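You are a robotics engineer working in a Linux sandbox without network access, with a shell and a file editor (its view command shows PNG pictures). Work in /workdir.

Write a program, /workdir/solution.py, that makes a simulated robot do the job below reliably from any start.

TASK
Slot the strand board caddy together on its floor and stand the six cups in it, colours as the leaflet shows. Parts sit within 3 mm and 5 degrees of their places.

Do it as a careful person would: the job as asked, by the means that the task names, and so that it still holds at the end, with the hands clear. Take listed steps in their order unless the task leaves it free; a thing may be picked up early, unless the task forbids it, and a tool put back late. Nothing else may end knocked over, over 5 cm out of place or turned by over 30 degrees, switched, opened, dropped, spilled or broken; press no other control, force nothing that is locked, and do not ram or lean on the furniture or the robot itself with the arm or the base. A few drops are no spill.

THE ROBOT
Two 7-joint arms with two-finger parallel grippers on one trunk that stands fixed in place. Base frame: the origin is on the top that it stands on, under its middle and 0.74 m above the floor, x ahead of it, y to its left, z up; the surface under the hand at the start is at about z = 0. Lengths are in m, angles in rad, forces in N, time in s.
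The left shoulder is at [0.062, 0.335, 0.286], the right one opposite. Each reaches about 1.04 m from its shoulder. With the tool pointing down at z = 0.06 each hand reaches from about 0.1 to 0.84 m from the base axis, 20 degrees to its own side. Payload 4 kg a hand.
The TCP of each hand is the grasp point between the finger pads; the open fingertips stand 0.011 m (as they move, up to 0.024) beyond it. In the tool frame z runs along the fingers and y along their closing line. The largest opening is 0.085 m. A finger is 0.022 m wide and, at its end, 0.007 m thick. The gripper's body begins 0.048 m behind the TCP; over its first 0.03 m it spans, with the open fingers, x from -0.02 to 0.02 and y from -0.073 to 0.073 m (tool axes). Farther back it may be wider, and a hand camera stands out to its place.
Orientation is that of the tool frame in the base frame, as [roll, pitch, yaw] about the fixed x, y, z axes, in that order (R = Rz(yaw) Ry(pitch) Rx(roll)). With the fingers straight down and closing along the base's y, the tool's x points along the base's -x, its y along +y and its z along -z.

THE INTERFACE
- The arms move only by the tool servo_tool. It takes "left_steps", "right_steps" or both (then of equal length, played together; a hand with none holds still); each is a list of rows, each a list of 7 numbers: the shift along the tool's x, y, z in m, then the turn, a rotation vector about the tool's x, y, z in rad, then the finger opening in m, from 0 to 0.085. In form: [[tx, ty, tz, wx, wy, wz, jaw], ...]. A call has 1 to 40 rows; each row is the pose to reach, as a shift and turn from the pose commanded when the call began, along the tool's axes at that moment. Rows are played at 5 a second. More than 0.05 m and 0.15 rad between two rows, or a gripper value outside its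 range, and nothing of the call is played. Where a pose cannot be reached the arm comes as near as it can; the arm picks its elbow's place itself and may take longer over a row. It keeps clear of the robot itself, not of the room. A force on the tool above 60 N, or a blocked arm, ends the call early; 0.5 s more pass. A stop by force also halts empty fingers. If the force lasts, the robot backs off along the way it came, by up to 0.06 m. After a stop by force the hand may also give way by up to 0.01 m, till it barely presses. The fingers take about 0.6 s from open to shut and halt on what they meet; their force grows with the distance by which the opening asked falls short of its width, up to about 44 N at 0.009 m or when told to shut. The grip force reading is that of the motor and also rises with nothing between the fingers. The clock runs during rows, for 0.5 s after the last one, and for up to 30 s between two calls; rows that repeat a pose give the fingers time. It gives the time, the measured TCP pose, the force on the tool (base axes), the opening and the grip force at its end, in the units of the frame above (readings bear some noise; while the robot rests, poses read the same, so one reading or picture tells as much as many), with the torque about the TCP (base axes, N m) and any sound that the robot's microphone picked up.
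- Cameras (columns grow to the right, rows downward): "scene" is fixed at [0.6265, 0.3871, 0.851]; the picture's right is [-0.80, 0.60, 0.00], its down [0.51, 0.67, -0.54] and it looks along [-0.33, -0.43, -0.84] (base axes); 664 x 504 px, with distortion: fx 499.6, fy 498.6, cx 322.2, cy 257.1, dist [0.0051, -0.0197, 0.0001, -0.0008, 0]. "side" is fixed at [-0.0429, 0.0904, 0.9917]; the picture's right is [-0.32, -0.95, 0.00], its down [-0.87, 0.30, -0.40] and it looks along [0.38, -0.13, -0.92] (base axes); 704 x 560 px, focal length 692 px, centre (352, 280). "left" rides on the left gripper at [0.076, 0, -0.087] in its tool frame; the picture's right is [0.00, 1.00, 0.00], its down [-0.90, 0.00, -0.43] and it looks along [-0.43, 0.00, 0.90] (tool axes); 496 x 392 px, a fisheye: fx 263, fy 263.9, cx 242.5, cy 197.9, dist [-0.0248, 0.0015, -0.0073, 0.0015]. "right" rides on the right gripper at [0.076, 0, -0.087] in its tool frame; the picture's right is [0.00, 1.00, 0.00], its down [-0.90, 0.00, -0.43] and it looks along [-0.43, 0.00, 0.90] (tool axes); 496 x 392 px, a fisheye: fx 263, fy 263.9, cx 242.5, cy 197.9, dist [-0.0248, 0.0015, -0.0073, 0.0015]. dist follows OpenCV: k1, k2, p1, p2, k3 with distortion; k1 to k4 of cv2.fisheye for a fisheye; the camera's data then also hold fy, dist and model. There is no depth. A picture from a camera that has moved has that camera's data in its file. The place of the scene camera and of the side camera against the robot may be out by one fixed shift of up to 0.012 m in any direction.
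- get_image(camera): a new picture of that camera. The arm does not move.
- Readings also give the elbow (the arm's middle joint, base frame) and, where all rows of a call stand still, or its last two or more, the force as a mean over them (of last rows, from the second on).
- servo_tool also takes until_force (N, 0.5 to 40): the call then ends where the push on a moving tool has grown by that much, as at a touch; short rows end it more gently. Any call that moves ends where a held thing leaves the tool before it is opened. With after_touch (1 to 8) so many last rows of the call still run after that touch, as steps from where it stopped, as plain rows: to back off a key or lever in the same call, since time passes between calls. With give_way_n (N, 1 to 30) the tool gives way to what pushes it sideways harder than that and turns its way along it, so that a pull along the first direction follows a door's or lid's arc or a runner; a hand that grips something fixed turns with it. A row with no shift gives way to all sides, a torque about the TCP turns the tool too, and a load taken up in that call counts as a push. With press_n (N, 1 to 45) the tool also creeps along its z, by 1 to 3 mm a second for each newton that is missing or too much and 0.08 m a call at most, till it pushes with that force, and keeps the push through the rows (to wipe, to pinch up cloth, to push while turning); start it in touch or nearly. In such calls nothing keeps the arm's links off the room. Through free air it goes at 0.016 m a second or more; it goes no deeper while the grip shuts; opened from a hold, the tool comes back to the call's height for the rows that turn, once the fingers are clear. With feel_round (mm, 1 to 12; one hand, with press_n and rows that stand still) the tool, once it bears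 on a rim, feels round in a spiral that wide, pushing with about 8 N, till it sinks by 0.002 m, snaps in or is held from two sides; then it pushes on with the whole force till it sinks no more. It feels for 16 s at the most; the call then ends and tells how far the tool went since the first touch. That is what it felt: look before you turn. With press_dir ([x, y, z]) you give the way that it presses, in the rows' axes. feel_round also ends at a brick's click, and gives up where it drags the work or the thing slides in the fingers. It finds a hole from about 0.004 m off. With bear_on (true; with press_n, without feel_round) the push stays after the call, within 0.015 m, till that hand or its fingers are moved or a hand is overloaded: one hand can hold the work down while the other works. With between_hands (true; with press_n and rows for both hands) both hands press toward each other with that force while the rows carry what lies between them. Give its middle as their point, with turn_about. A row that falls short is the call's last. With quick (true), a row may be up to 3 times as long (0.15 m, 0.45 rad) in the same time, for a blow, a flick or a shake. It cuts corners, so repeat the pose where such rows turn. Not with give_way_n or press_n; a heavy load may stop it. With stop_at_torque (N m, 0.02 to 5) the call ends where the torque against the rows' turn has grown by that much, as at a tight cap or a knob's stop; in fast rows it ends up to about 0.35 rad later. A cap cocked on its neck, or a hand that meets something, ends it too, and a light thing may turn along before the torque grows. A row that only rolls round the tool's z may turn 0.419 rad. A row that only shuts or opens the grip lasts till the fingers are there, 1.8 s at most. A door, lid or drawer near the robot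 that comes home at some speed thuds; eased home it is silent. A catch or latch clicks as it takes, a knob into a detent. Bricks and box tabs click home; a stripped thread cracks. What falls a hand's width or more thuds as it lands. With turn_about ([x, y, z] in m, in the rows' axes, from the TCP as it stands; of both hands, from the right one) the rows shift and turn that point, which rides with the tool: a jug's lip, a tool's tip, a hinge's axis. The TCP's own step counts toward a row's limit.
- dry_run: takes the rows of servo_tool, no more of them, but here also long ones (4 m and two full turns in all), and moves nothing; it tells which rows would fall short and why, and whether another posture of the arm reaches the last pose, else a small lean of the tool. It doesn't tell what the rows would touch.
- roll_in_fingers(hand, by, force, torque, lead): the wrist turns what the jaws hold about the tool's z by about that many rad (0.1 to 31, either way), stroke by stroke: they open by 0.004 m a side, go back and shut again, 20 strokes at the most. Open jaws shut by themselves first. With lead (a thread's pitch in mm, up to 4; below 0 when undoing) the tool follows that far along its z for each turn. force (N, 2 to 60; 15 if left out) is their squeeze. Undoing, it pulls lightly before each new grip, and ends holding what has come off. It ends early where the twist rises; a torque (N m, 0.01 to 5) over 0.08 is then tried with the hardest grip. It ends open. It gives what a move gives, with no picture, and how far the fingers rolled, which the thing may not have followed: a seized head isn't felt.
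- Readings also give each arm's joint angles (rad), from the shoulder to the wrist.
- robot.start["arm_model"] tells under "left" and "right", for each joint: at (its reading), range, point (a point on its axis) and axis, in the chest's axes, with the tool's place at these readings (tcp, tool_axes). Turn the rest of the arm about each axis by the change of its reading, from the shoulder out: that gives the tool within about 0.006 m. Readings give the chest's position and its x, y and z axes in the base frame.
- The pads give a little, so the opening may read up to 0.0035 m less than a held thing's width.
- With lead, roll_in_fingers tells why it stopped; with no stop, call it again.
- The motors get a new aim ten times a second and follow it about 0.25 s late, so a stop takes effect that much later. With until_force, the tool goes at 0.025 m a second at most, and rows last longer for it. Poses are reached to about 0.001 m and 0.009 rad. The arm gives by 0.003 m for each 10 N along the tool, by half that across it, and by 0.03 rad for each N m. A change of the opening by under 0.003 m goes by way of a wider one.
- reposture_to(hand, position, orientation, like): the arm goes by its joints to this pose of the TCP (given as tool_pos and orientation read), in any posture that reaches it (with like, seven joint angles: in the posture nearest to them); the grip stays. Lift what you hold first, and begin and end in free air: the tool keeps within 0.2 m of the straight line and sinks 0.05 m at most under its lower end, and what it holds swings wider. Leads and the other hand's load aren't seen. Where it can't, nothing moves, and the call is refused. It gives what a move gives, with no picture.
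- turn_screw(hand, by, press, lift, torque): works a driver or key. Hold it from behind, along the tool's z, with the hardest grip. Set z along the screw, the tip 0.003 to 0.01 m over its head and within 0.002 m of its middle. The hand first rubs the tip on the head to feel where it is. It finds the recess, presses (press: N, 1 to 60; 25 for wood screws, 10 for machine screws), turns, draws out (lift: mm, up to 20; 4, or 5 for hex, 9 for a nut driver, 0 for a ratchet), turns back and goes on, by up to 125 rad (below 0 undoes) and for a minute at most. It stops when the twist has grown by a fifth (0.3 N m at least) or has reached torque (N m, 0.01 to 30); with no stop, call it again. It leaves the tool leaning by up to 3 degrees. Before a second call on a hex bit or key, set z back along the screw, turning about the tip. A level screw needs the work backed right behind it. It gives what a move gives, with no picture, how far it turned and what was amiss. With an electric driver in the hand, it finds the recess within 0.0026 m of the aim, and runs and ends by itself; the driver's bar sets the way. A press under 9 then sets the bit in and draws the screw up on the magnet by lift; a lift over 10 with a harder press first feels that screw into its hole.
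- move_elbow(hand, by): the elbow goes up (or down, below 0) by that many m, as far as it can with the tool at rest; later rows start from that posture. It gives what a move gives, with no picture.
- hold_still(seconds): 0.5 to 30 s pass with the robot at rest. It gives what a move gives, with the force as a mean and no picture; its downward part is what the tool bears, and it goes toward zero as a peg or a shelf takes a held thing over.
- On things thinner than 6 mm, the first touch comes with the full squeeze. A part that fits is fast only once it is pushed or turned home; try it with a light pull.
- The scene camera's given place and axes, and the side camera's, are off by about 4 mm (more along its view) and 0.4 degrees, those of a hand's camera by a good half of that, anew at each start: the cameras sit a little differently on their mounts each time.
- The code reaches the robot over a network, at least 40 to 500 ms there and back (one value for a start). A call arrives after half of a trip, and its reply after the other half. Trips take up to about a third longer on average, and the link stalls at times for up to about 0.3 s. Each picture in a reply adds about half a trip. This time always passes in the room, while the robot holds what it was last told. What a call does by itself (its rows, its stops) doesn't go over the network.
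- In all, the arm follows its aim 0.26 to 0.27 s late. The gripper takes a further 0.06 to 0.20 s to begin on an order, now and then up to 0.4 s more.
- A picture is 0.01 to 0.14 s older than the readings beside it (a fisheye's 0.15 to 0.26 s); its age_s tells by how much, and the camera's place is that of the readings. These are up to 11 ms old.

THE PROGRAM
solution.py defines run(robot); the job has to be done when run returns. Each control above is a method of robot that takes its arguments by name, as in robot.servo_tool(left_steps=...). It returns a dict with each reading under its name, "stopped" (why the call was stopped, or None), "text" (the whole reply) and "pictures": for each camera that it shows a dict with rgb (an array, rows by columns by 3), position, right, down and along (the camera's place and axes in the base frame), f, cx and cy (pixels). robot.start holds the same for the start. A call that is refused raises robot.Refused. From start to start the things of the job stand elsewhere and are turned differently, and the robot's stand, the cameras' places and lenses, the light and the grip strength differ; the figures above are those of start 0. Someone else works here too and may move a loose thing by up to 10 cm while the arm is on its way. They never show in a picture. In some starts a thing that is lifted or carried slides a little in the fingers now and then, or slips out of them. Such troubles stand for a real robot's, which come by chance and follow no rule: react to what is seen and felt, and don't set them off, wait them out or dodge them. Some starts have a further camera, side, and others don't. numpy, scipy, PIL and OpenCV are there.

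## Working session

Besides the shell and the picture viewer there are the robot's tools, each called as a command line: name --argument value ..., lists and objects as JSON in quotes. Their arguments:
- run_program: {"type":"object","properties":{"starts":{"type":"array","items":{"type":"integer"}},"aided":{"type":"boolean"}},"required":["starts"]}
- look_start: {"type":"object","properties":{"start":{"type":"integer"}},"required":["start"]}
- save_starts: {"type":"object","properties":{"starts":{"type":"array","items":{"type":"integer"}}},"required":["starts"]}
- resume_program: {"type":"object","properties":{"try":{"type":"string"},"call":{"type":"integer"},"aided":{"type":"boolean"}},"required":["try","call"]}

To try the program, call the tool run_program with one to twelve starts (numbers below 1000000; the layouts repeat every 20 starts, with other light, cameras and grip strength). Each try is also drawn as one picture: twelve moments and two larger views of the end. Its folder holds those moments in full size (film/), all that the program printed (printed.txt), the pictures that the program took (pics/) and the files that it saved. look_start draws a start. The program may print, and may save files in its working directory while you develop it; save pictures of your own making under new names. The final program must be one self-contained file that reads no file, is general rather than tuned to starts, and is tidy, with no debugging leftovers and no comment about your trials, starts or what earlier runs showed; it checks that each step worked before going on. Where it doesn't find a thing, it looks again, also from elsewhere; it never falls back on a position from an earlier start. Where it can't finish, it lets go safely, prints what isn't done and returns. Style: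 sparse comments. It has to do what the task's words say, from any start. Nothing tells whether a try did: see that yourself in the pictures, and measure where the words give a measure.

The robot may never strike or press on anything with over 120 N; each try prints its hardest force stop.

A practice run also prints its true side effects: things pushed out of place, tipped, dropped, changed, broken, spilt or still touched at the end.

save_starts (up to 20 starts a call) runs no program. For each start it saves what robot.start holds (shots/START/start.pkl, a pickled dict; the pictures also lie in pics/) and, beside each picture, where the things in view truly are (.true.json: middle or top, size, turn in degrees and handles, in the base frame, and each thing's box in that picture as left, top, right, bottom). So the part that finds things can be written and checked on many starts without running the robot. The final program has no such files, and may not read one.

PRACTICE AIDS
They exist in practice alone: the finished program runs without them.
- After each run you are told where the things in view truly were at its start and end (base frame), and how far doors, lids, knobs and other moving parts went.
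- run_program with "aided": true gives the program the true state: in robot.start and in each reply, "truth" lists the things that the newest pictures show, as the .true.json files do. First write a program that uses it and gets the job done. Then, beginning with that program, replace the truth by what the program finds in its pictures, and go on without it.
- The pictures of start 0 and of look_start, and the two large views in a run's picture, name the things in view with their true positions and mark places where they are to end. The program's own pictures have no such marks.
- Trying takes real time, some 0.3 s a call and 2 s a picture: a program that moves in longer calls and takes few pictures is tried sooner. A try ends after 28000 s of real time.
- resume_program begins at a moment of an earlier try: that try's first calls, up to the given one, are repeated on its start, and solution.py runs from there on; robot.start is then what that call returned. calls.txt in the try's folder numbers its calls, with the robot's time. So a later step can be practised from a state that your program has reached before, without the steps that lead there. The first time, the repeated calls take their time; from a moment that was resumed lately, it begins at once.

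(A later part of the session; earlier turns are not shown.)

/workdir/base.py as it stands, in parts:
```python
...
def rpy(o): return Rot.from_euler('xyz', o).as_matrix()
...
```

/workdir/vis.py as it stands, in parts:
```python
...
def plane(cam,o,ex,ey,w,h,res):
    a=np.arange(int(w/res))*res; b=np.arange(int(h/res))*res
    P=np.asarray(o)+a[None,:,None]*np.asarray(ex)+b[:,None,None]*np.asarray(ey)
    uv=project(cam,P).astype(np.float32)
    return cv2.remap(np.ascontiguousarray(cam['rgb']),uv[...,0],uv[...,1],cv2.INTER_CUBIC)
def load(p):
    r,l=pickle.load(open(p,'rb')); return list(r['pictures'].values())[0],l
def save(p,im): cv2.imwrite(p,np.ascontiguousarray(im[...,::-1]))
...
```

run_program --starts '[7]' --aided true

```text
start 7: the program ran to its end; ended at 99 s after 81 calls; force stops 0; side effects: none; picture: runs/004_start7/film.png
truly, at the start (base frame, m): caddy floor middle [0.327, -0.161, 0.006], turned -20.0 degrees; caddy side middle [0.271, 0.106, 0.034], turned -82.0 degrees; caddy side middle [0.378, 0.122, 0.034], turned -82.0 degrees; cross board middle [0.307, 0.111, 0.028], turned -82.0 degrees; cross board middle [0.342, 0.116, 0.028], turned -82.0 degrees; cross board middle [0.414, 0.127, 0.028], turned -82.0 degrees; cross board middle [0.449, 0.132, 0.028], turned -82.0 degrees; handle board middle [0.485, 0.137, 0.066], turned -82.0 degrees; red parts cup middle [0.196, -0.375, 0.031], turned -28.0 degrees; red parts cup middle [0.359, -0.428, 0.031], turned 18.0 degrees; yellow parts cup middle [0.413, -0.338, 0.031], turned -149.0 degrees; yellow parts cup middle [0.381, -0.525, 0.031], turned -61.0 degrees; blue parts cup middle [0.515, -0.358, 0.031], turned 172.0 degrees; blue parts cup middle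 [0.08, -0.49, 0.031], turned 159.0 degrees; caddy leaflet middle [0.679, -0.19, 0.133], turned -89.0 degrees; slotted board holder middle [0.378, 0.122, 0.011], turned -82.0 degrees
truly, at the end (base frame, m): caddy floor middle [0.327, -0.161, 0.006], turned -20.0 degrees; caddy side middle [0.272, 0.105, 0.034], turned -82.0 degrees; caddy side middle [0.378, 0.122, 0.034], turned -82.0 degrees; cross board middle [0.307, 0.111, 0.028], turned -82.0 degrees; cross board middle [0.342, 0.116, 0.028], turned -82.0 degrees; cross board middle [0.414, 0.127, 0.028], turned -82.0 degrees; cross board middle [0.449, 0.132, 0.028], turned -82.0 degrees; handle board middle [0.485, 0.137, 0.066], turned -82.0 degrees; red parts cup middle [0.196, -0.375, 0.031], turned -28.0 degrees; red parts cup middle [0.359, -0.428, 0.031], turned 18.0 degrees; yellow parts cup middle [0.413, -0.338, 0.031], turned -149.0 degrees; yellow parts cup middle [0.381, -0.525, 0.031], turned -61.0 degrees; blue parts cup middle [0.515, -0.358, 0.031], turned 172.0 degrees; blue parts cup middle [0.08, -0.49, 0.031], turned 159.0 degrees; slotted board holder middle [0.378, 0.122, 0.011], turned -82.0 degrees; caddy leaflet middle [0.679, -0.19, 0.133], turned -89.0 degrees
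e measured one [] 76.4
[0.1, 1.0, 0.1]
move left [0.485 0.137 0.26 ] err [-125.5  -41.7  -40.9] [ 0.0179 -0.0361 -0.0315] stopped in row 2 (left hand): the arm was blocked (forearm on something outside); the commanded pose is now the measured one [] 77.3
move left [0.38 0.05 0.27] err [ 0.9 -0.1  0. ] [-0.0016  0.005   0.0006] None [] 80.7
move left [ 0.38 -0.01  0.3 ] err [ 3.   8.9 -1.2] [-0.0314  0.0048  0.0137] None [] 82.2
move left [ 0.44 -0.02  0.35] err [ -3.3 -10.5   0.6] [ 0.0295 -0.0113 -0.0194] None [] 83.7
move left [0.38 0.07 0.27] err [ 0.2 -0.4 -0.9] [0.0036 0.     0.0056] None [] 86.2
move left [0.485 0.137 0.26 ] err [-34.3 -34.8   3.7] [-0.0219  0.0135  0.4429] stopped in row 11 (left hand): the arm was blocked (upper arm on something outside); the commanded pose is now the measured one [] 89.7
move left [0.3546 0.099  0.215 ] err [65.7  0.  36.7] [-1.44e-02 -1.00e-04  3.02e-01] stopped in row 3 (left hand): the arm was blocked (upper arm on something outside); the commanded pose is now the measured one [] 90.8
move left [0.3546 0.099  0.205 ] err [56.  -3.1 45.3] [-0.0104 -0.0093  0.262 ] stopped in row 2 (left hand): the arm was blocked; the commanded pose is now the measured one [] 91.7
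move left [0.3546 0.099  0.185 ] err [ 1.1 -1.   1.9] [-0.0024 -0.0092 -0.    ] None [] 96.0
t: 96.0
left_tool_pos: [0.3557, 0.098, 0.1869]
left_orientation: [3.061, -0.002, 1.639]
left_force: [-0.3, 0.1, -1.1]
left_moment: [0.0, -0.01, 0.01]
left_opening: 0.0
left_grasp_force: 15.0
left_joint angles: [-0.19, 0.841, -1.555, 1.946, 0.962, 1.326, 2.967]
left_elbow: [0.3627, 0.4003, 0.5698]
right_tool_pos: [0.3809, -0.0373, 0.281]
right_orientation: [-3.14, 0.695, -1.571]
right_force: [-1.0, -0.4, 0.5]
right_moment: [-0.01, 0.0, -0.01]
right_opening: 0.0852
right_grasp_force: 0.0
right_joint angles: [0.707, 0.19, 0.496, 2.014, -0.942, 1.023, -1.253]
right_elbow: [0.1263, -0.2809, 0.6977]
left joints allow a turn about the tool's z of: [0.349, -6.283]
the left upper arm leant on something, up to 59 N
chest position: [-0.0001, -0.0003, 0.2859]
chest axes: [[1.0, 0.0, 0.0003], [0.0, 1.0, 0.0006], [-0.0003, -0.0006, 1.0]]
hardest press of base, trunk or arm so far: 82 N
stops so far: 18
grip 0.0221 0.1 [0.1, -0.4, -0.4] [0.3546, 0.0998, 0.1846]
move left [0.485 0.137 0.22 ] err [-125.3  -39.5  -27.6] [ 0.0138 -0.0867 -0.0786] stopped in row 2 (left hand): the arm was blocked (upper arm on something outside); the commanded pose is now the measured one [] 99.2
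```

```bash
cd /workdir; grep -v "^left_\|^right_\|^chest" runs/004_start7/printed.txt | cut -c1-230 | head -50
```

```text
move left [0.45 0.05 0.3 ] err [ 0.2 -0.5  0.9] [ 0.0015 -0.0038  0.0024] None [] 1.9
move left [0.38 0.12 0.25] err [ 19.6 -36.   15. ] [ 0.0021 -0.0083  0.2236] stopped in row 7 (left hand): the arm was blocked (upper arm on something outside); the commanded pose is now the measured one [] 4.5
{'stopped': None, 'text': 'left hand would fall short: row 3 (row 3: joint 6, 7 at its end (1 is at the shoulder); short by 0.073 m and 0.733 rad; another posture of the arm reaches the last pose)', 'left hand would fall short': '
move right [ 0.4  -0.25  0.3 ] err [-0.2  0.7  0. ] [-0.0018  0.0039  0.0026] None [] 6.7
move right [ 0.38   -0.036   0.2812] err [ 0.8 -0.2 -0. ] [ 0.0015 -0.0012  0.0008] None [] 9.1
t: 9.1
right joints allow a turn about the tool's z of: [1.745, -4.363]
stops so far: 1
move left [0.271 0.106 0.22 ] err [ 81.8 -17.   33.4] [ 0.0032 -0.0245  0.1416] stopped in row 3 (left hand): the arm was blocked (upper arm on something outside); the commanded pose is now the measured one [] 10.2
{'stopped': None, 'text': 'taken', 'taken': ''}
move left [0.271 0.106 0.101] err [-1.2 -0.5 -0.5] [-0.0064  0.0027 -0.0034] None [] 12.1
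move left [0.271 0.106 0.065] err [ 0.8 -0.8  0.5] [ 0.0022 -0.0013 -0.0014] None [] 14.3
grip 0.0091 19.7 [-0.8, -0.9, -0.3] [0.2717, 0.1051, 0.0657]
move left [0.2717 0.1051 0.0957] err [ 1.   1.2 -0.6] [ 0.0002 -0.0012 -0.001 ] None [] 17.9
[-0.1, -0.1, -0.7]
move left [0.271 0.106 0.26 ] err [ -6.9  -5.9 -52. ] [-0.0048 -0.0018 -0.02  ] stopped in row 5 (left hand): the arm was blocked (forearm on something outside); the commanded pose is now the measured one [] 19.4
move left [0.38 0.05 0.27] err [ 0.7 -0.3  0.2] [ 0.0006  0.002  -0.0016] None [] 22.8
move left [ 0.38 -0.01  0.3 ] err [ 2.2  9.2 -2.7] [-0.0364  0.0048  0.0127] None [] 24.2
move left [ 0.44 -0.02  0.32] err [-12.7   3.6  -8.6] [ 0.038  -0.0156 -0.0833] None [] 25.4
move left [0.38 0.07 0.27] err [  3.3 -17.8  10.6] [-0.0011  0.016   0.0696] None [] 27.0
move left [0.38 0.12 0.2 ] err [-0.5  0.8 -0.8] [-0.0036  0.002   0.0016] None [] 28.2
move left [0.38 0.12 0.2 ] err [-0.7 -2.5  3.3] [-5.000e-04 -2.650e-02  9.423e-01] stopped in row 7 (left hand): the arm was blocked (upper arm on something outside); the commanded pose is now the measured one [] 30.4
move left [0.271 0.106 0.26 ] err [ 94.    3.8 -50.2] [-0.0076 -0.016   0.7141] stopped in row 3 (left hand): the arm was blocked (upper arm on something outside); the commanded pose is now the measured one [] 31.6
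move left [0.2717 0.1051 0.0957] err [-0.6  1.6 -0.2] [ 0.0024 -0.0029 -0.001 ] None [] 33.5
move left [0.2717 0.1051 0.0857] err [ 0.1 -0.1  0.2] [-0.0038  0.0055  0.002 ] None [] 34.3
move left [0.2717 0.1051 0.0657] err [ 0. -1. 11.] [ 0.0039  0.0014 -0.003 ] stopped in row 4 (left hand): the force on the tool changed by as much as was asked; the commanded pose now lies on the row's line, as far along as the t
t: 35.8
left joints allow a turn about the tool's z of: [0.524, -6.283]
hardest press of base, trunk or arm so far: 59 N
stops so far: 5
stopped in row 4 (left hand): the force on the tool changed by as much as was asked; the commanded pose now lies on the row's line, as far along as the tool got
grip 0.0222 0.1 [1.1, 0.1, 0.7] [0.2725, 0.1047, 0.0766]
move left [0.271 0.106 0.22 ] err [ -4.2 -15.5 -11.1] [ 0.0024 -0.0194 -0.0294] stopped in row 4 (left hand): the arm was blocked (forearm on something outside); the commanded pose is now the measured one [] 39.8
move left [0.3067 0.1113 0.22  ] err [-20.4 -24.9  -2.3] [ 0.0098 -0.0306 -0.0335] stopped in row 2 (left hand): the arm was blocked (forearm on something outside); the commanded pose is now the measured one [] 41.7
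move left [0.3067 0.1113 0.09  ] err [-0.4 -0.3 -1.4] [ 0.0019  0.0007 -0.0014] None [] 43.4
move left [0.3067 0.1113 0.054 ] err [0.2 0.  1.4] [ 0.0019  0.0007 -0.0014] None [] 45.6
grip 0.0091 19.5 [-0.8, -0.2, -0.4] [0.307, 0.1114, 0.0556]
move left [0.307  0.1114 0.0856] err [ 0.7  0.1 -0.4] [-0.0023  0.0019  0.003 ] None [] 49.3
[0.3, -0.2, -1.0]
move left [0.3067 0.1113 0.26  ] err [  -4.9   -5.5 -101.4] [-0.0054  0.0025 -0.023 ] stopped in row 4 (left hand): the arm was blocked (upper arm on something outside); the commanded pose is now the measured one [] 50.6
move left [0.38 0.05 0.27] err [0.3 0.3 0.4] [0.0004 0.     0.0016] None [] 54.0
move left [ 0.38 -0.01  0.3 ] err [ 3.3  8.8 -2.1] [-0.0334  0.0018  0.0106] None [] 55.4
move left [ 0.44 -0.02  0.32] err [-14.3   4.1  -9. ] [ 0.0281 -0.016  -0.0674] None [] 56.5
move left [0.38 0.07 0.27] err [  4.6 -17.3  11.6] [0.0012 0.012  0.0576] None [] 58.1
move left [0.3067 0.1113 0.26  ] err [ 17.7 -17.4   8.5] [ 0.006  -0.0118  0.354 ] stopped in row 12 (left hand): the arm was blocked (upper arm on something outside); the commanded pose is now the measured one [] 60.9
move left [0.307  0.1114 0.0856] err [ 0.1 -0.2  0. ] [-0.0044 -0.0046 -0.002 ] None [] 62.7
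move left [0.307  0.1114 0.0756] err [-0.2  0.6 -0.1] [-0.0003  0.0022 -0.002 ] None [] 63.5
move left [0.307  0.1114 0.0556] err [ 0.6  0.2 15.6] [0.0017 0.0023 0.    ] stopped in row 3 (left hand): the force on the tool changed by as much as was asked; the commanded pose now lies on the row's line, as far along as the t
t: 64.7
left joints allow a turn about the tool's z of: [0.524, -6.283]
```

View /workdir/runs/004_start7/film.png

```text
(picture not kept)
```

```bash
cd /workdir
python3 -c "
from vis import *
ims=[cv2.resize(load(f'runs/004_start7/{n}.pkl')[0]['rgb'],None,fx=1.3,fy=1.3,interpolation=cv2.INTER_CUBIC) for n in ['side_face0','side_face1','cross_face1','grip0','side_shut','cross_shut']]
save('v/a.png',np.vstack([np.hstack(ims[:3]),np.hstack(ims[3:])]))
"
```

```text
(no output)
```

View /workdir/v/a.png

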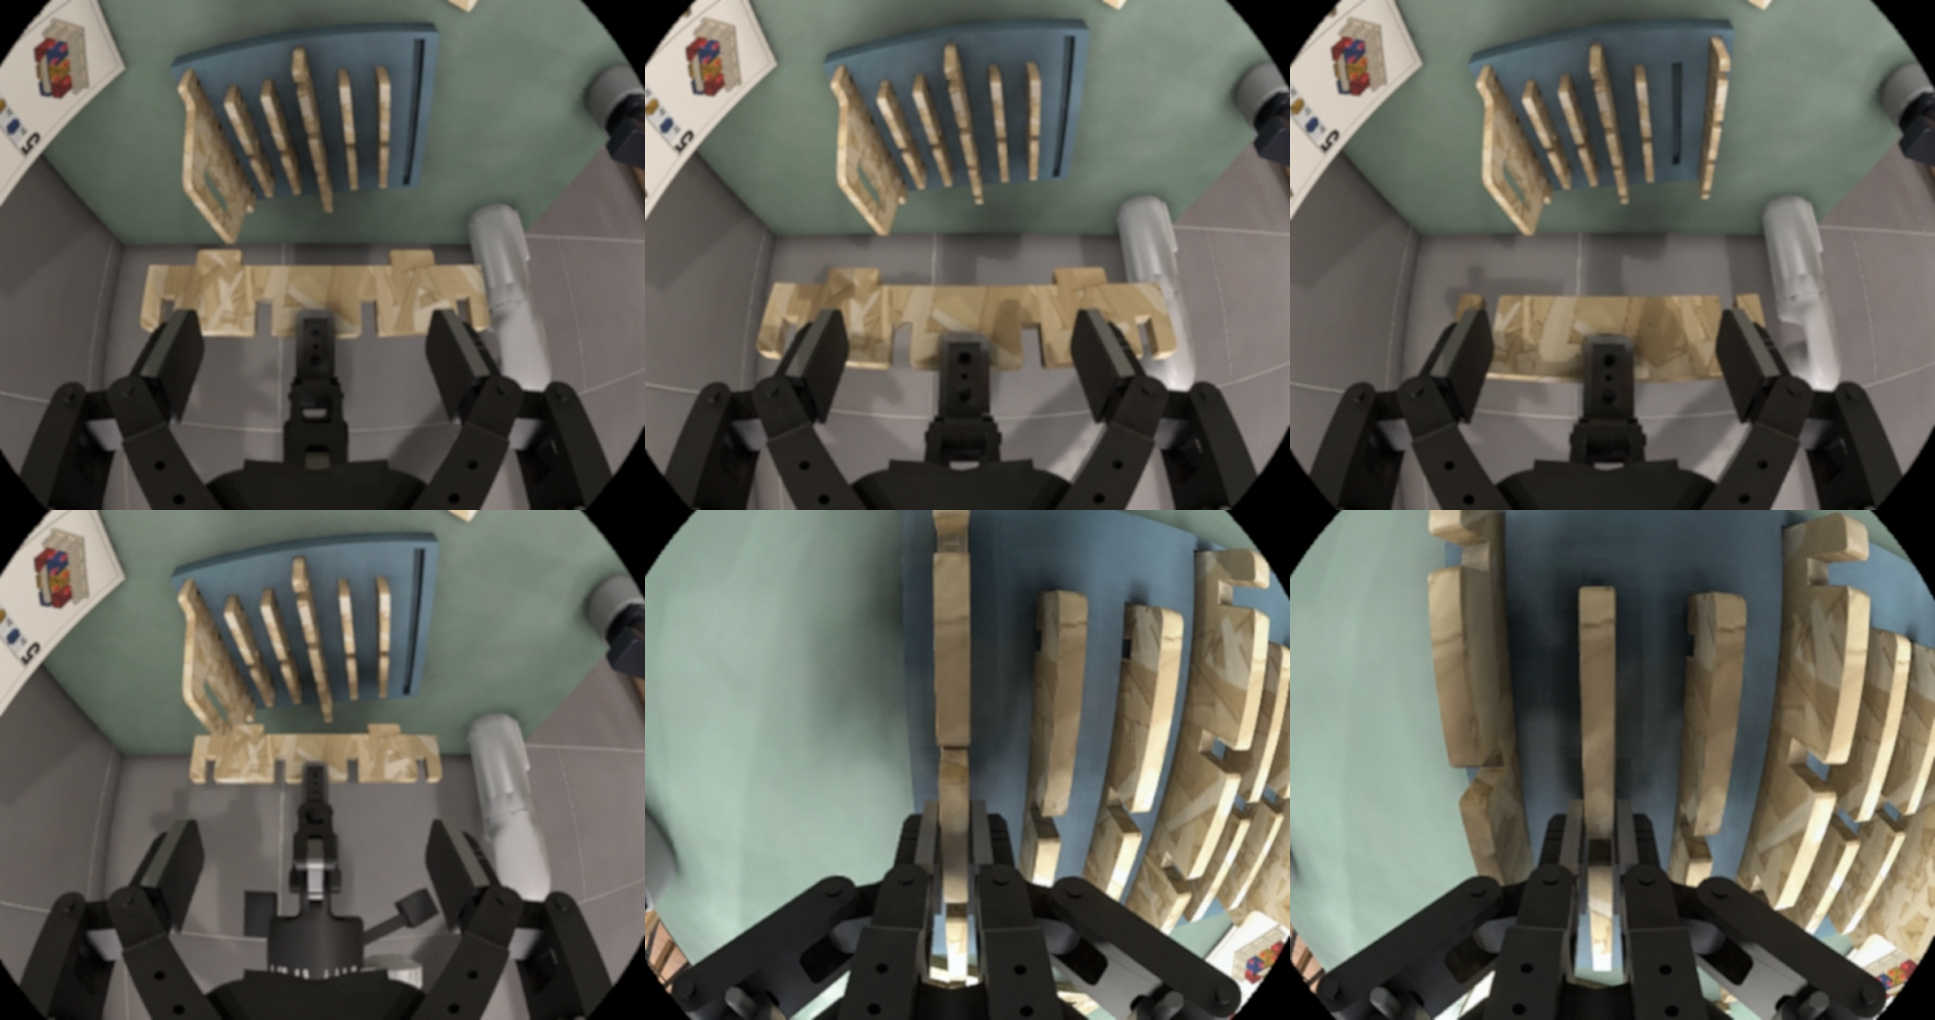

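```bash
cd /workdir; cat > t1.py <<'E'
from vis import *
from base import rpy
def grid(im,x0,y0,res,step=0.01):
    h,w=im.shape[:2]; im=im.copy()
    for x in np.arange(np.ceil(x0/step)*step,x0+w*res,step):
        u=int(round((x-x0)/res)); cv2.line(im,(u,0),(u,6),(255,0,0),1); cv2.putText(im,f'{x*1000:.0f}',(u-10,18),0,0.35,(255,0,0))
    for y in np.arange(np.ceil(y0/step)*step,y0+h*res,step):
        v=int(round((y-y0)/res)); cv2.line(im,(0,v),(6,v),(255,0,0),1); cv2.putText(im,f'{y*1000:.0f}',(8,v+3),0,0.35,(255,0,0))
    return im
if __name__=='__main__':
    out=[]
    for n in ['side_face1','side_face2','cross_face1','cross_face2']:
        c,l=load(f'runs/004_start7/{n}.pkl')
        p=np.array(l['left_tool_pos']);R=rpy(l['left_orientation'])
        res=0.00016
        im=plane(c,p+R@[-0.125,-0.0045,-0.005],R[:,0],R[:,2],0.25,0.07 if 'side' in n else 0.06,res)
        out.append(grid(im,-0.125,-0.005,res))
    save('v/a.png',np.vstack(out))
    c,l=load(f'runs/004_start7/grip0.pkl')
    p=np.array(l['left_tool_pos']);R=rpy(l['left_orientation'])
    im=plane(c,p+R@[-0.125,0,-0.17],R[:,0],R[:,2],0.25,0.24,0.0004)
    save('v/b.png',grid(im,-0.125,-0.17,0.0004,0.02))
E
python3 t1.py
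```

```text
(no output)
```

View /workdir/v/a.png

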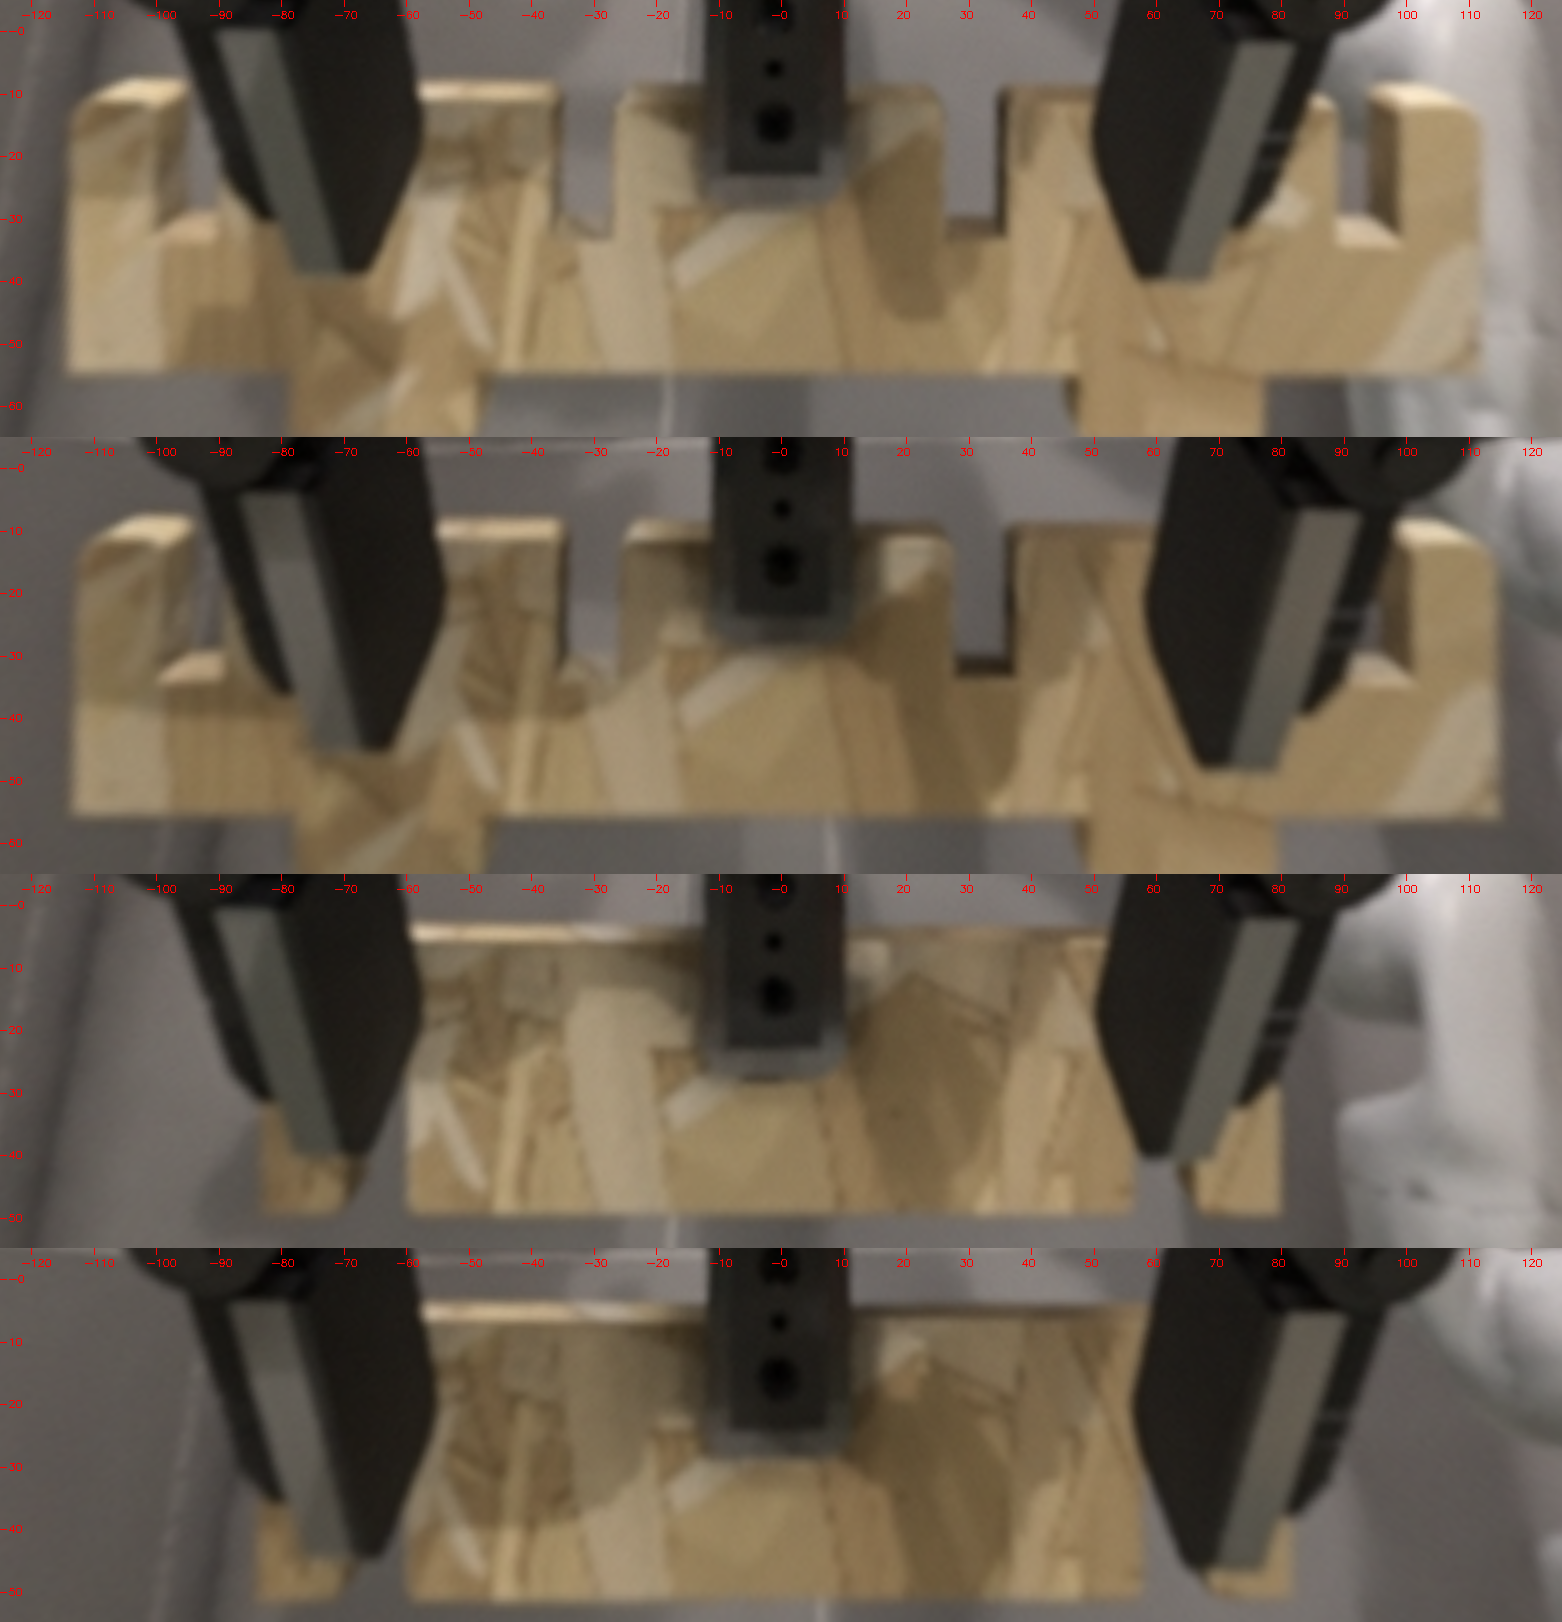

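```bash
cd /workdir
cat > base.py <<'E'
import numpy as np, cv2, pickle
from scipy.spatial.transform import Rotation as Rot

def rpy(o): return Rot.from_euler('xyz', o).as_matrix()
def Rz(a): return Rot.from_rotvec([0,0,a]).as_matrix()
def Ry(a): return Rot.from_rotvec([0,a,0]).as_matrix()
def Rx(a): return Rot.from_rotvec([a,0,0]).as_matrix()
def wrap(a): return (a+np.pi)%(2*np.pi)-np.pi
D0 = np.diag([1.,-1.,-1.])
def T(yaw,pitch=0,roll=0): return Rz(np.radians(yaw))@D0@Ry(np.radians(pitch))@Rx(np.radians(roll))
SH={'left':np.array([0.06,0.33,0.2857]),'right':np.array([0.06,-0.33,0.2857])}
def split(R):
    z=R[:,2]; ax=np.cross([0,0,-1],z); n=np.linalg.norm(ax)
    t=ax/n*np.arctan2(n,-z[2]) if n>1e-9 else np.zeros(3)
    x=Rot.from_rotvec(-t).apply(R[:,0]); return t,np.arctan2(x[1],x[0])
def azim(h,p,R):
    w=p-0.3095*R[:,2]-SH[h]; return np.arctan2(w[1],w[0])

class Bot:
    def __init__(s, robot):
        s.r = robot; s.last = robot.start
        s.jaw = {h: 0.085 for h in ('left','right')}
    def pose(s, h):
        return np.array(s.last[h+'_tool_pos']), rpy(s.last[h+'_orientation'])
    def move(s, h, p, R, jaw=None, step=0.04, astep=0.12, tag='', **kw):
        if jaw is not None: s.jaw[h] = jaw
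        p=np.array(p,float)
        while True:
            p0, R0 = s.pose(h)
            t0,y0=split(R0); t1,y1=split(R); a0=azim(h,p0,R0); a1=azim(h,p,R)
            r0=wrap(y0-a0); q7=s.last[h+'_joint angles'][6]*(-1 if h=='left' else 1); r0=q7+wrap(r0-q7)
            dy=wrap(y1-a1)-r0+wrap(a1-a0)
            n = int(max(np.ceil(np.linalg.norm(p-p0)/step), np.ceil((abs(dy)+np.linalg.norm(t1-t0))/astep), 1))
            rows=[]
            for i in range(1,min(n,40)+1):
                f=i/n; Ri=Rot.from_rotvec(t0+(t1-t0)*f).as_matrix()@Rz(y0+dy*f)@D0
                rows.append([*(R0.T@(p-p0)*f),*Rot.from_matrix(R0.T@Ri).as_rotvec(),s.jaw[h]])
                if np.linalg.norm(rows[-1][3:6])>2.8: break
            s.last = s.r.servo_tool(**{h+'_steps': [[float(x) for x in r] for r in rows]}, **kw)
            if n == len(rows) or s.last['stopped']: break
        p1, R1 = s.pose(h)
        print(tag or 'mv', h[0], np.round(p,3), 'e', np.round((p1-p)*1000,1), np.round(Rot.from_matrix(R1@R.T).as_rotvec()*1000), (s.last['stopped'] or '')[:70], s.last['t'], 'q',np.round(s.last[h+'_joint angles'],2),'el',np.round(s.last[h+'_elbow'],2))
        return s.last
    def shot(s, cam, name):
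        r = s.r.get_image(camera=cam)
        pickle.dump((r,s.last), open(name+'.pkl','wb'))
        return r['pictures'][cam]
    def grip(b,h,jaw):
        b.jaw[h]=jaw
        b.last=b.r.servo_tool(**{h+'_steps':[[0,0,0,0,0,0,jaw]]*3})
        print('grip',b.last[h+'_opening'],b.last[h+'_grasp_force'],b.last[h+'_force'],b.last[h+'_tool_pos'])
    def cam_at(b,h,c,yaw,pitch,jaw=None):
        R=T(yaw,pitch); b.move(h,np.array(c)-R@np.array([0.076,0,-0.087]),R,jaw)
E
cat base.py > solution.py; cat >> solution.py <<'E'

def run(robot):
    b = Bot(robot)
    # start 15
    b.move('left',[0.40,0.15,0.3],T(-110))
    b.move('right',[0.40,-0.25,0.3],T(-110))
    b.move('right',[0.354,-0.094,0.2],T(-90))
    b.shot('right','floor0')
    b.move('right',[0.354,-0.07,0.10],T(-90))
    b.shot('right','floor1')
    for k in range(4): b.move('right',[0.354,-0.07,0.10],T(-90),tag='fix')
    b.move('right',[0.29,-0.09,0.05],T(-90))
    b.shot('right','floor2')
    for k in range(4): b.move('right',[0.29,-0.09,0.05],T(-90),tag='fix')
    b.move('right',[0.29,-0.09,0.2],T(-90))
    b.move('right',[0.353,-0.267,0.12],T(-90))
    b.shot('right','cup0')
    b.move('right',[0.353,-0.267,0.25],T(-90))
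    b.cam_at('right',[0.38,-0.17,0.33],-90,-40)
    for j in (0.085,0.054,0.02,0.009):
        b.move('left',[0.38,0.03,0.22],T(-90),j)
        b.shot('right',f'gA{int(j*1000)}')
    b.move('left',[0.38,0.03,0.2],T(0),0.02)
    b.shot('right',f'gB')
    b.move('left',[0.38,0.03,0.2],T(90),0.054)
    b.shot('right',f'gC54')
    b.move('left',[0.38,0.03,0.2],T(90),0.02)
    b.shot('right',f'gC20')
    x,y,top=0.428,0.19,0.126
    R=T(-109)
    b.move('left',[x,y,0.25],R,0.025)
    b.move('left',[x,y,top+0.04],R)
    b.move('left',[x,y,top+0.004],R,step=0.01,until_force=10)
    b.grip('left',0)
    b.shot('left','handle_shut')
    p,Rg=b.pose('left')
    b.move('left',p+[0,0,0.03],Rg,step=0.005)
    b.move('left',[x,y,0.3],Rg)
    b.move('left',[0.38,0.1,0.33],T(0))
    b.move('left',[0.38,0.02,0.33],T(0))
    b.shot('right','h0')
    b.move('left',[0.38,0.02,0.27],T(0))
    b.shot('right','h1')
    b.move('left',[0.42,-0.01,0.30],T(0))
    b.shot('right','h2')
    b.move('left',[0.38,0.1,0.33],T(0))
    print(robot.move_elbow(hand='left',by=0.1)['text'])
E
```

```text
(no output)
```

run_program --starts '[15]'

```text
start 15: the program ran to its end; ended at 80 s after 53 calls; force stops 0; side effects: cd handle is still touched; picture: runs/005_start15/film.png
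truly, at the start (base frame, m): caddy floor middle [0.354, -0.094, 0.006], turned -91.0 degrees; caddy side middle [0.225, 0.262, 0.034], turned -109.0 degrees; caddy side middle [0.327, 0.226, 0.034], turned -109.0 degrees; cross board middle [0.259, 0.25, 0.028], turned -109.0 degrees; cross board middle [0.293, 0.238, 0.028], turned -109.0 degrees; cross board middle [0.361, 0.214, 0.028], turned -109.0 degrees; cross board middle [0.395, 0.202, 0.028], turned -109.0 degrees; handle board middle [0.428, 0.19, 0.066], turned -109.0 degrees; red parts cup middle [0.164, -0.114, 0.031], turned 58.0 degrees; red parts cup middle [0.44, -0.305, 0.031], turned 114.0 degrees; yellow parts cup middle [0.353, -0.267, 0.031], turned 104.0 degrees; yellow parts cup middle [0.385, -0.399, 0.031], turned -178.0 degrees; blue parts cup middle [0.495, -0.144, 0.031], turned 123.0 degrees; blue parts cup middle [0.204, -0.345, 0.031], turned 170.0 degrees; slotted board holder middle [0.327, 0.226, 0.011], turned -109.0 degrees; caddy leaflet middle [0.664, -0.122, 0.133], turned -92.0 degrees
truly, at the end (base frame, m): caddy floor middle [0.354, -0.094, 0.006], turned -91.0 degrees; caddy side middle [0.225, 0.262, 0.034], turned -109.0 degrees; caddy side middle [0.327, 0.226, 0.034], turned -109.0 degrees; cross board middle [0.259, 0.25, 0.028], turned -109.0 degrees; cross board middle [0.293, 0.238, 0.028], turned -109.0 degrees; cross board middle [0.36, 0.214, 0.028], turned -109.0 degrees; cross board middle [0.394, 0.202, 0.028], turned -109.0 degrees; handle board middle [0.381, 0.101, 0.265], turned 0.0 degrees; red parts cup middle [0.164, -0.114, 0.031], turned 58.0 degrees; red parts cup middle [0.44, -0.305, 0.031], turned 114.0 degrees; yellow parts cup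 middle [0.353, -0.267, 0.031], turned 104.0 degrees; yellow parts cup middle [0.385, -0.399, 0.031], turned -178.0 degrees; blue parts cup middle [0.495, -0.144, 0.031], turned 123.0 degrees; blue parts cup middle [0.204, -0.345, 0.031], turned 170.0 degrees; slotted board holder middle [0.327, 0.226, 0.011], turned -109.0 degrees; caddy leaflet middle [0.664, -0.122, 0.133], turned -92.0 degrees
0.25 0.67]
mv l [0.38 0.03 0.2 ] e [ 0.3 -0.2 -0.5] [-2.  2.  4.]  45.7 q [ 0.77  0.41  0.03  1.7  -0.02  1.03 -0.74] el [0.18 0.22 0.67]
mv l [0.38 0.03 0.2 ] e [-0.1  0.7 -0.3] [ 0. -4.  0.]  49.6 q [ 1.05  0.43  0.43  1.71 -0.2   1.04 -2.13] el [0.15 0.18 0.67]
mv l [0.38 0.03 0.2 ] e [ 0.3 -0.4 -0.3] [-0. -4. -2.]  51.5 q [ 1.05  0.43  0.43  1.71 -0.2   1.04 -2.13] el [0.15 0.18 0.67]
mv l [0.428 0.19  0.25 ] e [-0.5 -0.7  0.7] [-0. -4.  3.]  59.4 q [ 0.19  0.27 -0.22  1.74  0.07  1.13  1.47] el [0.17 0.32 0.69]
mv l [0.428 0.19  0.166] e [ 0.3 -0.3 -1.7] [-1.  4.  1.]  60.8 q [ 0.22  0.39 -0.18  1.89  0.08  0.88  1.46] el [0.22 0.3  0.68]
mv l [0.428 0.19  0.13 ] e [0.2 1.7 0.4] [ 1.  5. -6.]  63.0 q [ 0.23  0.44 -0.17  1.94  0.1   0.77  1.45] el [0.24 0.3  0.67]
grip 0.0086 37.0 [0.6, -0.6, -0.9] [0.4284, 0.1915, 0.1305]
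mv l [0.428 0.192 0.16 ] e [-1.1 -0.4  0.9] [ 1.  2. -0.]  66.9 q [ 0.22  0.39 -0.19  1.9   0.09  0.86  1.46] el [0.22 0.3  0.68]
mv l [0.428 0.19  0.3  ] e [ 0.3 -1.3 -2.1] [ 3. -4.  0.]  68.5 q [ 0.2   0.23 -0.21  1.63  0.05  1.28  1.49] el [0.16 0.32 0.7 ]
mv l [0.38 0.1  0.33] e [-0.7  0.5  1.7] [-2.  2. -2.]  72.5 q [ 0.58  0.2  -0.05  1.55  0.01  1.39 -0.63] el [0.13 0.29 0.7 ]
mv l [0.38 0.02 0.33] e [-0.2 -0.4 -1. ] [4. 3. 4.]  73.8 q [ 0.7   0.33 -0.09  1.38  0.03  1.43 -0.8 ] el [0.17 0.24 0.69]
mv l [0.38 0.02 0.27] e [1.1 0.  0.2] [-4. -7.  4.]  75.4 q [ 0.7   0.36 -0.09  1.54  0.04  1.24 -0.8 ] el [0.18 0.24 0.68]
mv l [ 0.42 -0.01  0.3 ] e [ 1.4 -0.2 -1.9] [ 2.  4. -7.]  77.1 q [ 0.7   0.47 -0.09  1.28  0.04  1.4  -0.78] el [0.21 0.21 0.66]
mv l [0.38 0.1  0.33] e [-0.8  1.9 -0.5] [-2. -0.  4.]  79.0 q [ 0.56  0.2  -0.07  1.56  0.01  1.38 -0.64] el [0.13 0.29 0.7 ]
t: 80.1
left_tool_pos: [0.3793, 0.1011, 0.3295]
left_orientation: [3.14, 0.0, 0.004]
left_force: [1.0, -0.6, -1.2]
left_moment: [0.01, -0.02, -0.01]
left_opening: 0.0086
left_grasp_force: 36.0
left_joint angles: [0.562, 0.202, -0.07, 1.557, 0.012, 1.381, -0.635]
left_elbow: [0.1343, 0.2894, 0.6969]
left hand out of reach, approached as far as the arm can: row 1
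right_tool_pos: [0.3822, -0.0591, 0.311]
right_orientation: [3.136, 0.7, -1.574]
right_force: [-0.5, -0.5, 0.2]
right_moment: [-0.02, 0.03, 0.0]
right_opening: 0.085
right_grasp_force: 0.1
right_joint angles: [-0.091, 0.154, -0.349, 1.943, -0.759, 1.011, -1.419]
right_elbow: [0.1218, -0.3399, 0.7004]
chest position: [0.0, -0.0001, 0.2859]
chest axes: [[1.0, 0.0, 0.0], [0.0, 1.0, 0.0], [0.0, 0.0, 1.0]]
```

```bash
cd /workdir; head -26 runs/005_start15/printed.txt | cut -c1-170; cat > t2.py <<'E'
from t1 import *
out=[]
for n in ['gA85','gA54','gC20','gA9']:
    c,l=load(f'runs/005_start15/{n}.pkl')
    p=np.array(l['left_tool_pos']);R=rpy(l['left_orientation'])
    res=0.0003; sx=0.011 if 'A' in n else -0.011
    im=plane(c,p+R@[sx,-0.08,-0.09],R[:,1],R[:,2],0.16,0.13,res)
    im=(255*(im/255.)**0.6).astype(np.uint8)
    out.append(grid(im,-0.08,-0.09,res))
c,l=load(f'runs/005_start15/gB.pkl')
p=np.array(l['left_tool_pos']);R=rpy(l['left_orientation'])
im=plane(c,p+R@[-0.12,0,-0.2],R[:,0],R[:,2],0.24,0.24,0.24/866.5)
b=grid((255*(im/255.)**0.6).astype(np.uint8),-0.12,-0.2,0.24/866.5,0.02)
save('v/a.png',np.hstack([np.vstack([np.hstack(out[:2]),np.hstack(out[2:])]),b]))
out=[]
for n in ['h0','h1','h2']:
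    c,l=load(f'runs/005_start15/{n}.pkl')
    p=np.array(l['left_tool_pos']);R=rpy(l['left_orientation'])
    im=plane(c,p+R@[-0.125,0.0045,-0.005],R[:,0],R[:,2],0.25,0.14,0.0003)
    out.append(grid(im,-0.125,-0.005,0.0003))
c,l=load(f'runs/005_start15/floor2.pkl')
out.append(cv2.resize(c['rgb'],out[0].shape[1::-1]))
save('v/b.png',np.vstack([np.hstack(out[:2]),np.hstack(out[2:])]))
E
python3 t2.py
```

```text
mv l [0.4  0.15 0.3 ] e [-0.3  0.5  0.6] [-1. -3.  5.]  2.9 q [ 0.21  0.21 -0.34  1.65  0.08  1.28  1.35] el [0.14 0.32 0.7 ]
mv r [ 0.4  -0.25  0.3 ] e [-0.2 -0.1  0.6] [-5. -3. -5.]  13.1 q [-0.04  0.13 -0.31  1.75  0.05  1.26 -2.21] el [ 0.11 -0.33  0.7 ]
mv r [ 0.354 -0.094  0.2  ] e [-1.   1.1 -0.8] [2. 2. 2.]  14.8 q [ 0.28  0.34 -0.51  1.88  0.19  0.98 -2.45] el [ 0.19 -0.3   0.68]
mv r [ 0.354 -0.07   0.1  ] e [ 0.  -0.4  0.1] [-0.  4.  2.]  16.6 q [ 0.4   0.54 -0.44  1.97  0.34  0.7  -2.62] el [ 0.26 -0.25  0.65]
fix r [ 0.354 -0.07   0.1  ] e [ 0.3 -0.5  0.3] [2. 2. 2.]  17.9 q [ 0.4   0.54 -0.44  1.97  0.34  0.7  -2.62] el [ 0.26 -0.25  0.65]
fix r [ 0.354 -0.07   0.1  ] e [-0.5 -0.7  0.1] [-3. -4. -3.]  19.0 q [ 0.42  0.53 -0.43  1.98  0.34  0.7  -2.63] el [ 0.25 -0.25  0.65]
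fix r [ 0.354 -0.07   0.1  ] e [ 0.2  0.5 -0.2] [-3. -4. -3.]  20.0 q [ 0.42  0.54 -0.43  1.97  0.34  0.7  -2.63] el [ 0.26 -0.25  0.65]
fix r [ 0.354 -0.07   0.1  ] e [ 0.4  0.5 -0.2] [ 5. -2.  6.]  20.9 q [ 0.41  0.54 -0.43  1.98  0.34  0.69 -2.62] el [ 0.26 -0.25  0.65]
mv r [ 0.29 -0.09  0.05] e [ 0.1 -1.5 -0.5] [-5.  4. -2.]  22.3 q [ 0.6   0.55 -0.26  2.21  0.34  0.42 -2.71] el [ 0.25 -0.21  0.64]
fix r [ 0.29 -0.09  0.05] e [0.  0.8 0.9] [ 4.  5. -2.]  23.7 q [ 0.59  0.55 -0.27  2.21  0.34  0.42 -2.71] el [ 0.24 -0.21  0.64]
fix r [ 0.29 -0.09  0.05] e [ 0.3 -0.9  0.2] [-2. -4. -1.]  24.6 q [ 0.61  0.55 -0.26  2.22  0.34  0.41 -2.72] el [ 0.24 -0.21  0.65]
fix r [ 0.29 -0.09  0.05] e [ 0.2  0.4 -0.2] [-4. -6. -1.]  25.6 q [ 0.62  0.55 -0.26  2.21  0.34  0.42 -2.72] el [ 0.24 -0.21  0.65]
fix r [ 0.29 -0.09  0.05] e [-1.   0.  -0.4] [3. 5. 9.]  26.6 q [ 0.59  0.55 -0.27  2.21  0.34  0.42 -2.7 ] el [ 0.25 -0.21  0.65]
mv r [ 0.29 -0.09  0.2 ] e [ 0.6 -0.1  1. ] [ 7. -0. -2.]  28.1 q [ 0.45  0.22 -0.41  2.01  0.1   0.93 -2.48] el [ 0.14 -0.3   0.7 ]
mv r [ 0.353 -0.267  0.12 ] e [-0.7  0.1  1. ] [-2.  4. -0.]  30.3 q [-0.02  0.31 -0.28  2.24  0.14  0.62 -1.94] el [ 0.19 -0.34  0.69]
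mv r [ 0.353 -0.267  0.25 ] e [0.3 0.1 0. ] [-3. -4. -0.]  32.3 q [-0.06  0.06 -0.29  2.    0.02  1.08 -1.81] el [ 0.08 -0.34  0.71]
mv r [ 0.38  -0.056  0.312] e [ 1.8 -3.2 -0.6] [-0.  4. -0.]  34.4 q [-0.09  0.15 -0.35  1.94 -0.76  1.01 -1.42] el [ 0.12 -0.34  0.7 ]
mv l [0.38 0.03 0.22] e [-2.4 -0.9  0.1] [ 2.  4. -0.]  36.1 q [ 0.53  0.41 -0.32  1.65  0.14  1.1   0.68] el [0.21 0.25 0.67]
mv l [0.38 0.03 0.22] e [0.4 0.8 0.8] [-2.  4. -1.]  38.0 q [ 0.52  0.41 -0.32  1.65  0.14  1.1   0.7 ] el [0.21 0.25 0.67]
mv l [0.38 0.03 0.22] e [ 0.4 -0.1 -0.1] [-0. -6. -1.]  39.8 q [ 0.52  0.41 -0.32  1.66  0.15  1.09  0.68] el [0.21 0.25 0.67]
mv l [0.38 0.03 0.22] e [ 0.5 -0.1 -0.3] [-2.  4. -2.]  41.7 q [ 0.52  0.42 -0.32  1.65  0.14  1.1   0.69] el [0.21 0.25 0.67]
mv l [0.38 0.03 0.2 ] e [ 0.3 -0.2 -0.5] [-2.  2.  4.]  45.7 q [ 0.77  0.41  0.03  1.7  -0.02  1.03 -0.74] el [0.18 0.22 0.67]
mv l [0.38 0.03 0.2 ] e [-0.1  0.7 -0.3] [ 0. -4.  0.]  49.6 q [ 1.05  0.43  0.43  1.71 -0.2   1.04 -2.13] el [0.15 0.18 0.67]
mv l [0.38 0.03 0.2 ] e [ 0.3 -0.4 -0.3] [-0. -4. -2.]  51.5 q [ 1.05  0.43  0.43  1.71 -0.2   1.04 -2.13] el [0.15 0.18 0.67]
mv l [0.428 0.19  0.25 ] e [-0.5 -0.7  0.7] [-0. -4.  3.]  59.4 q [ 0.19  0.27 -0.22  1.74  0.07  1.13  1.47] el [0.17 0.32 0.69]
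mv l [0.428 0.19  0.166] e [ 0.3 -0.3 -1.7] [-1.  4.  1.]  60.8 q [ 0.22  0.39 -0.18  1.89  0.08  0.88  1.46] el [0.22 0.3  0.68]
```

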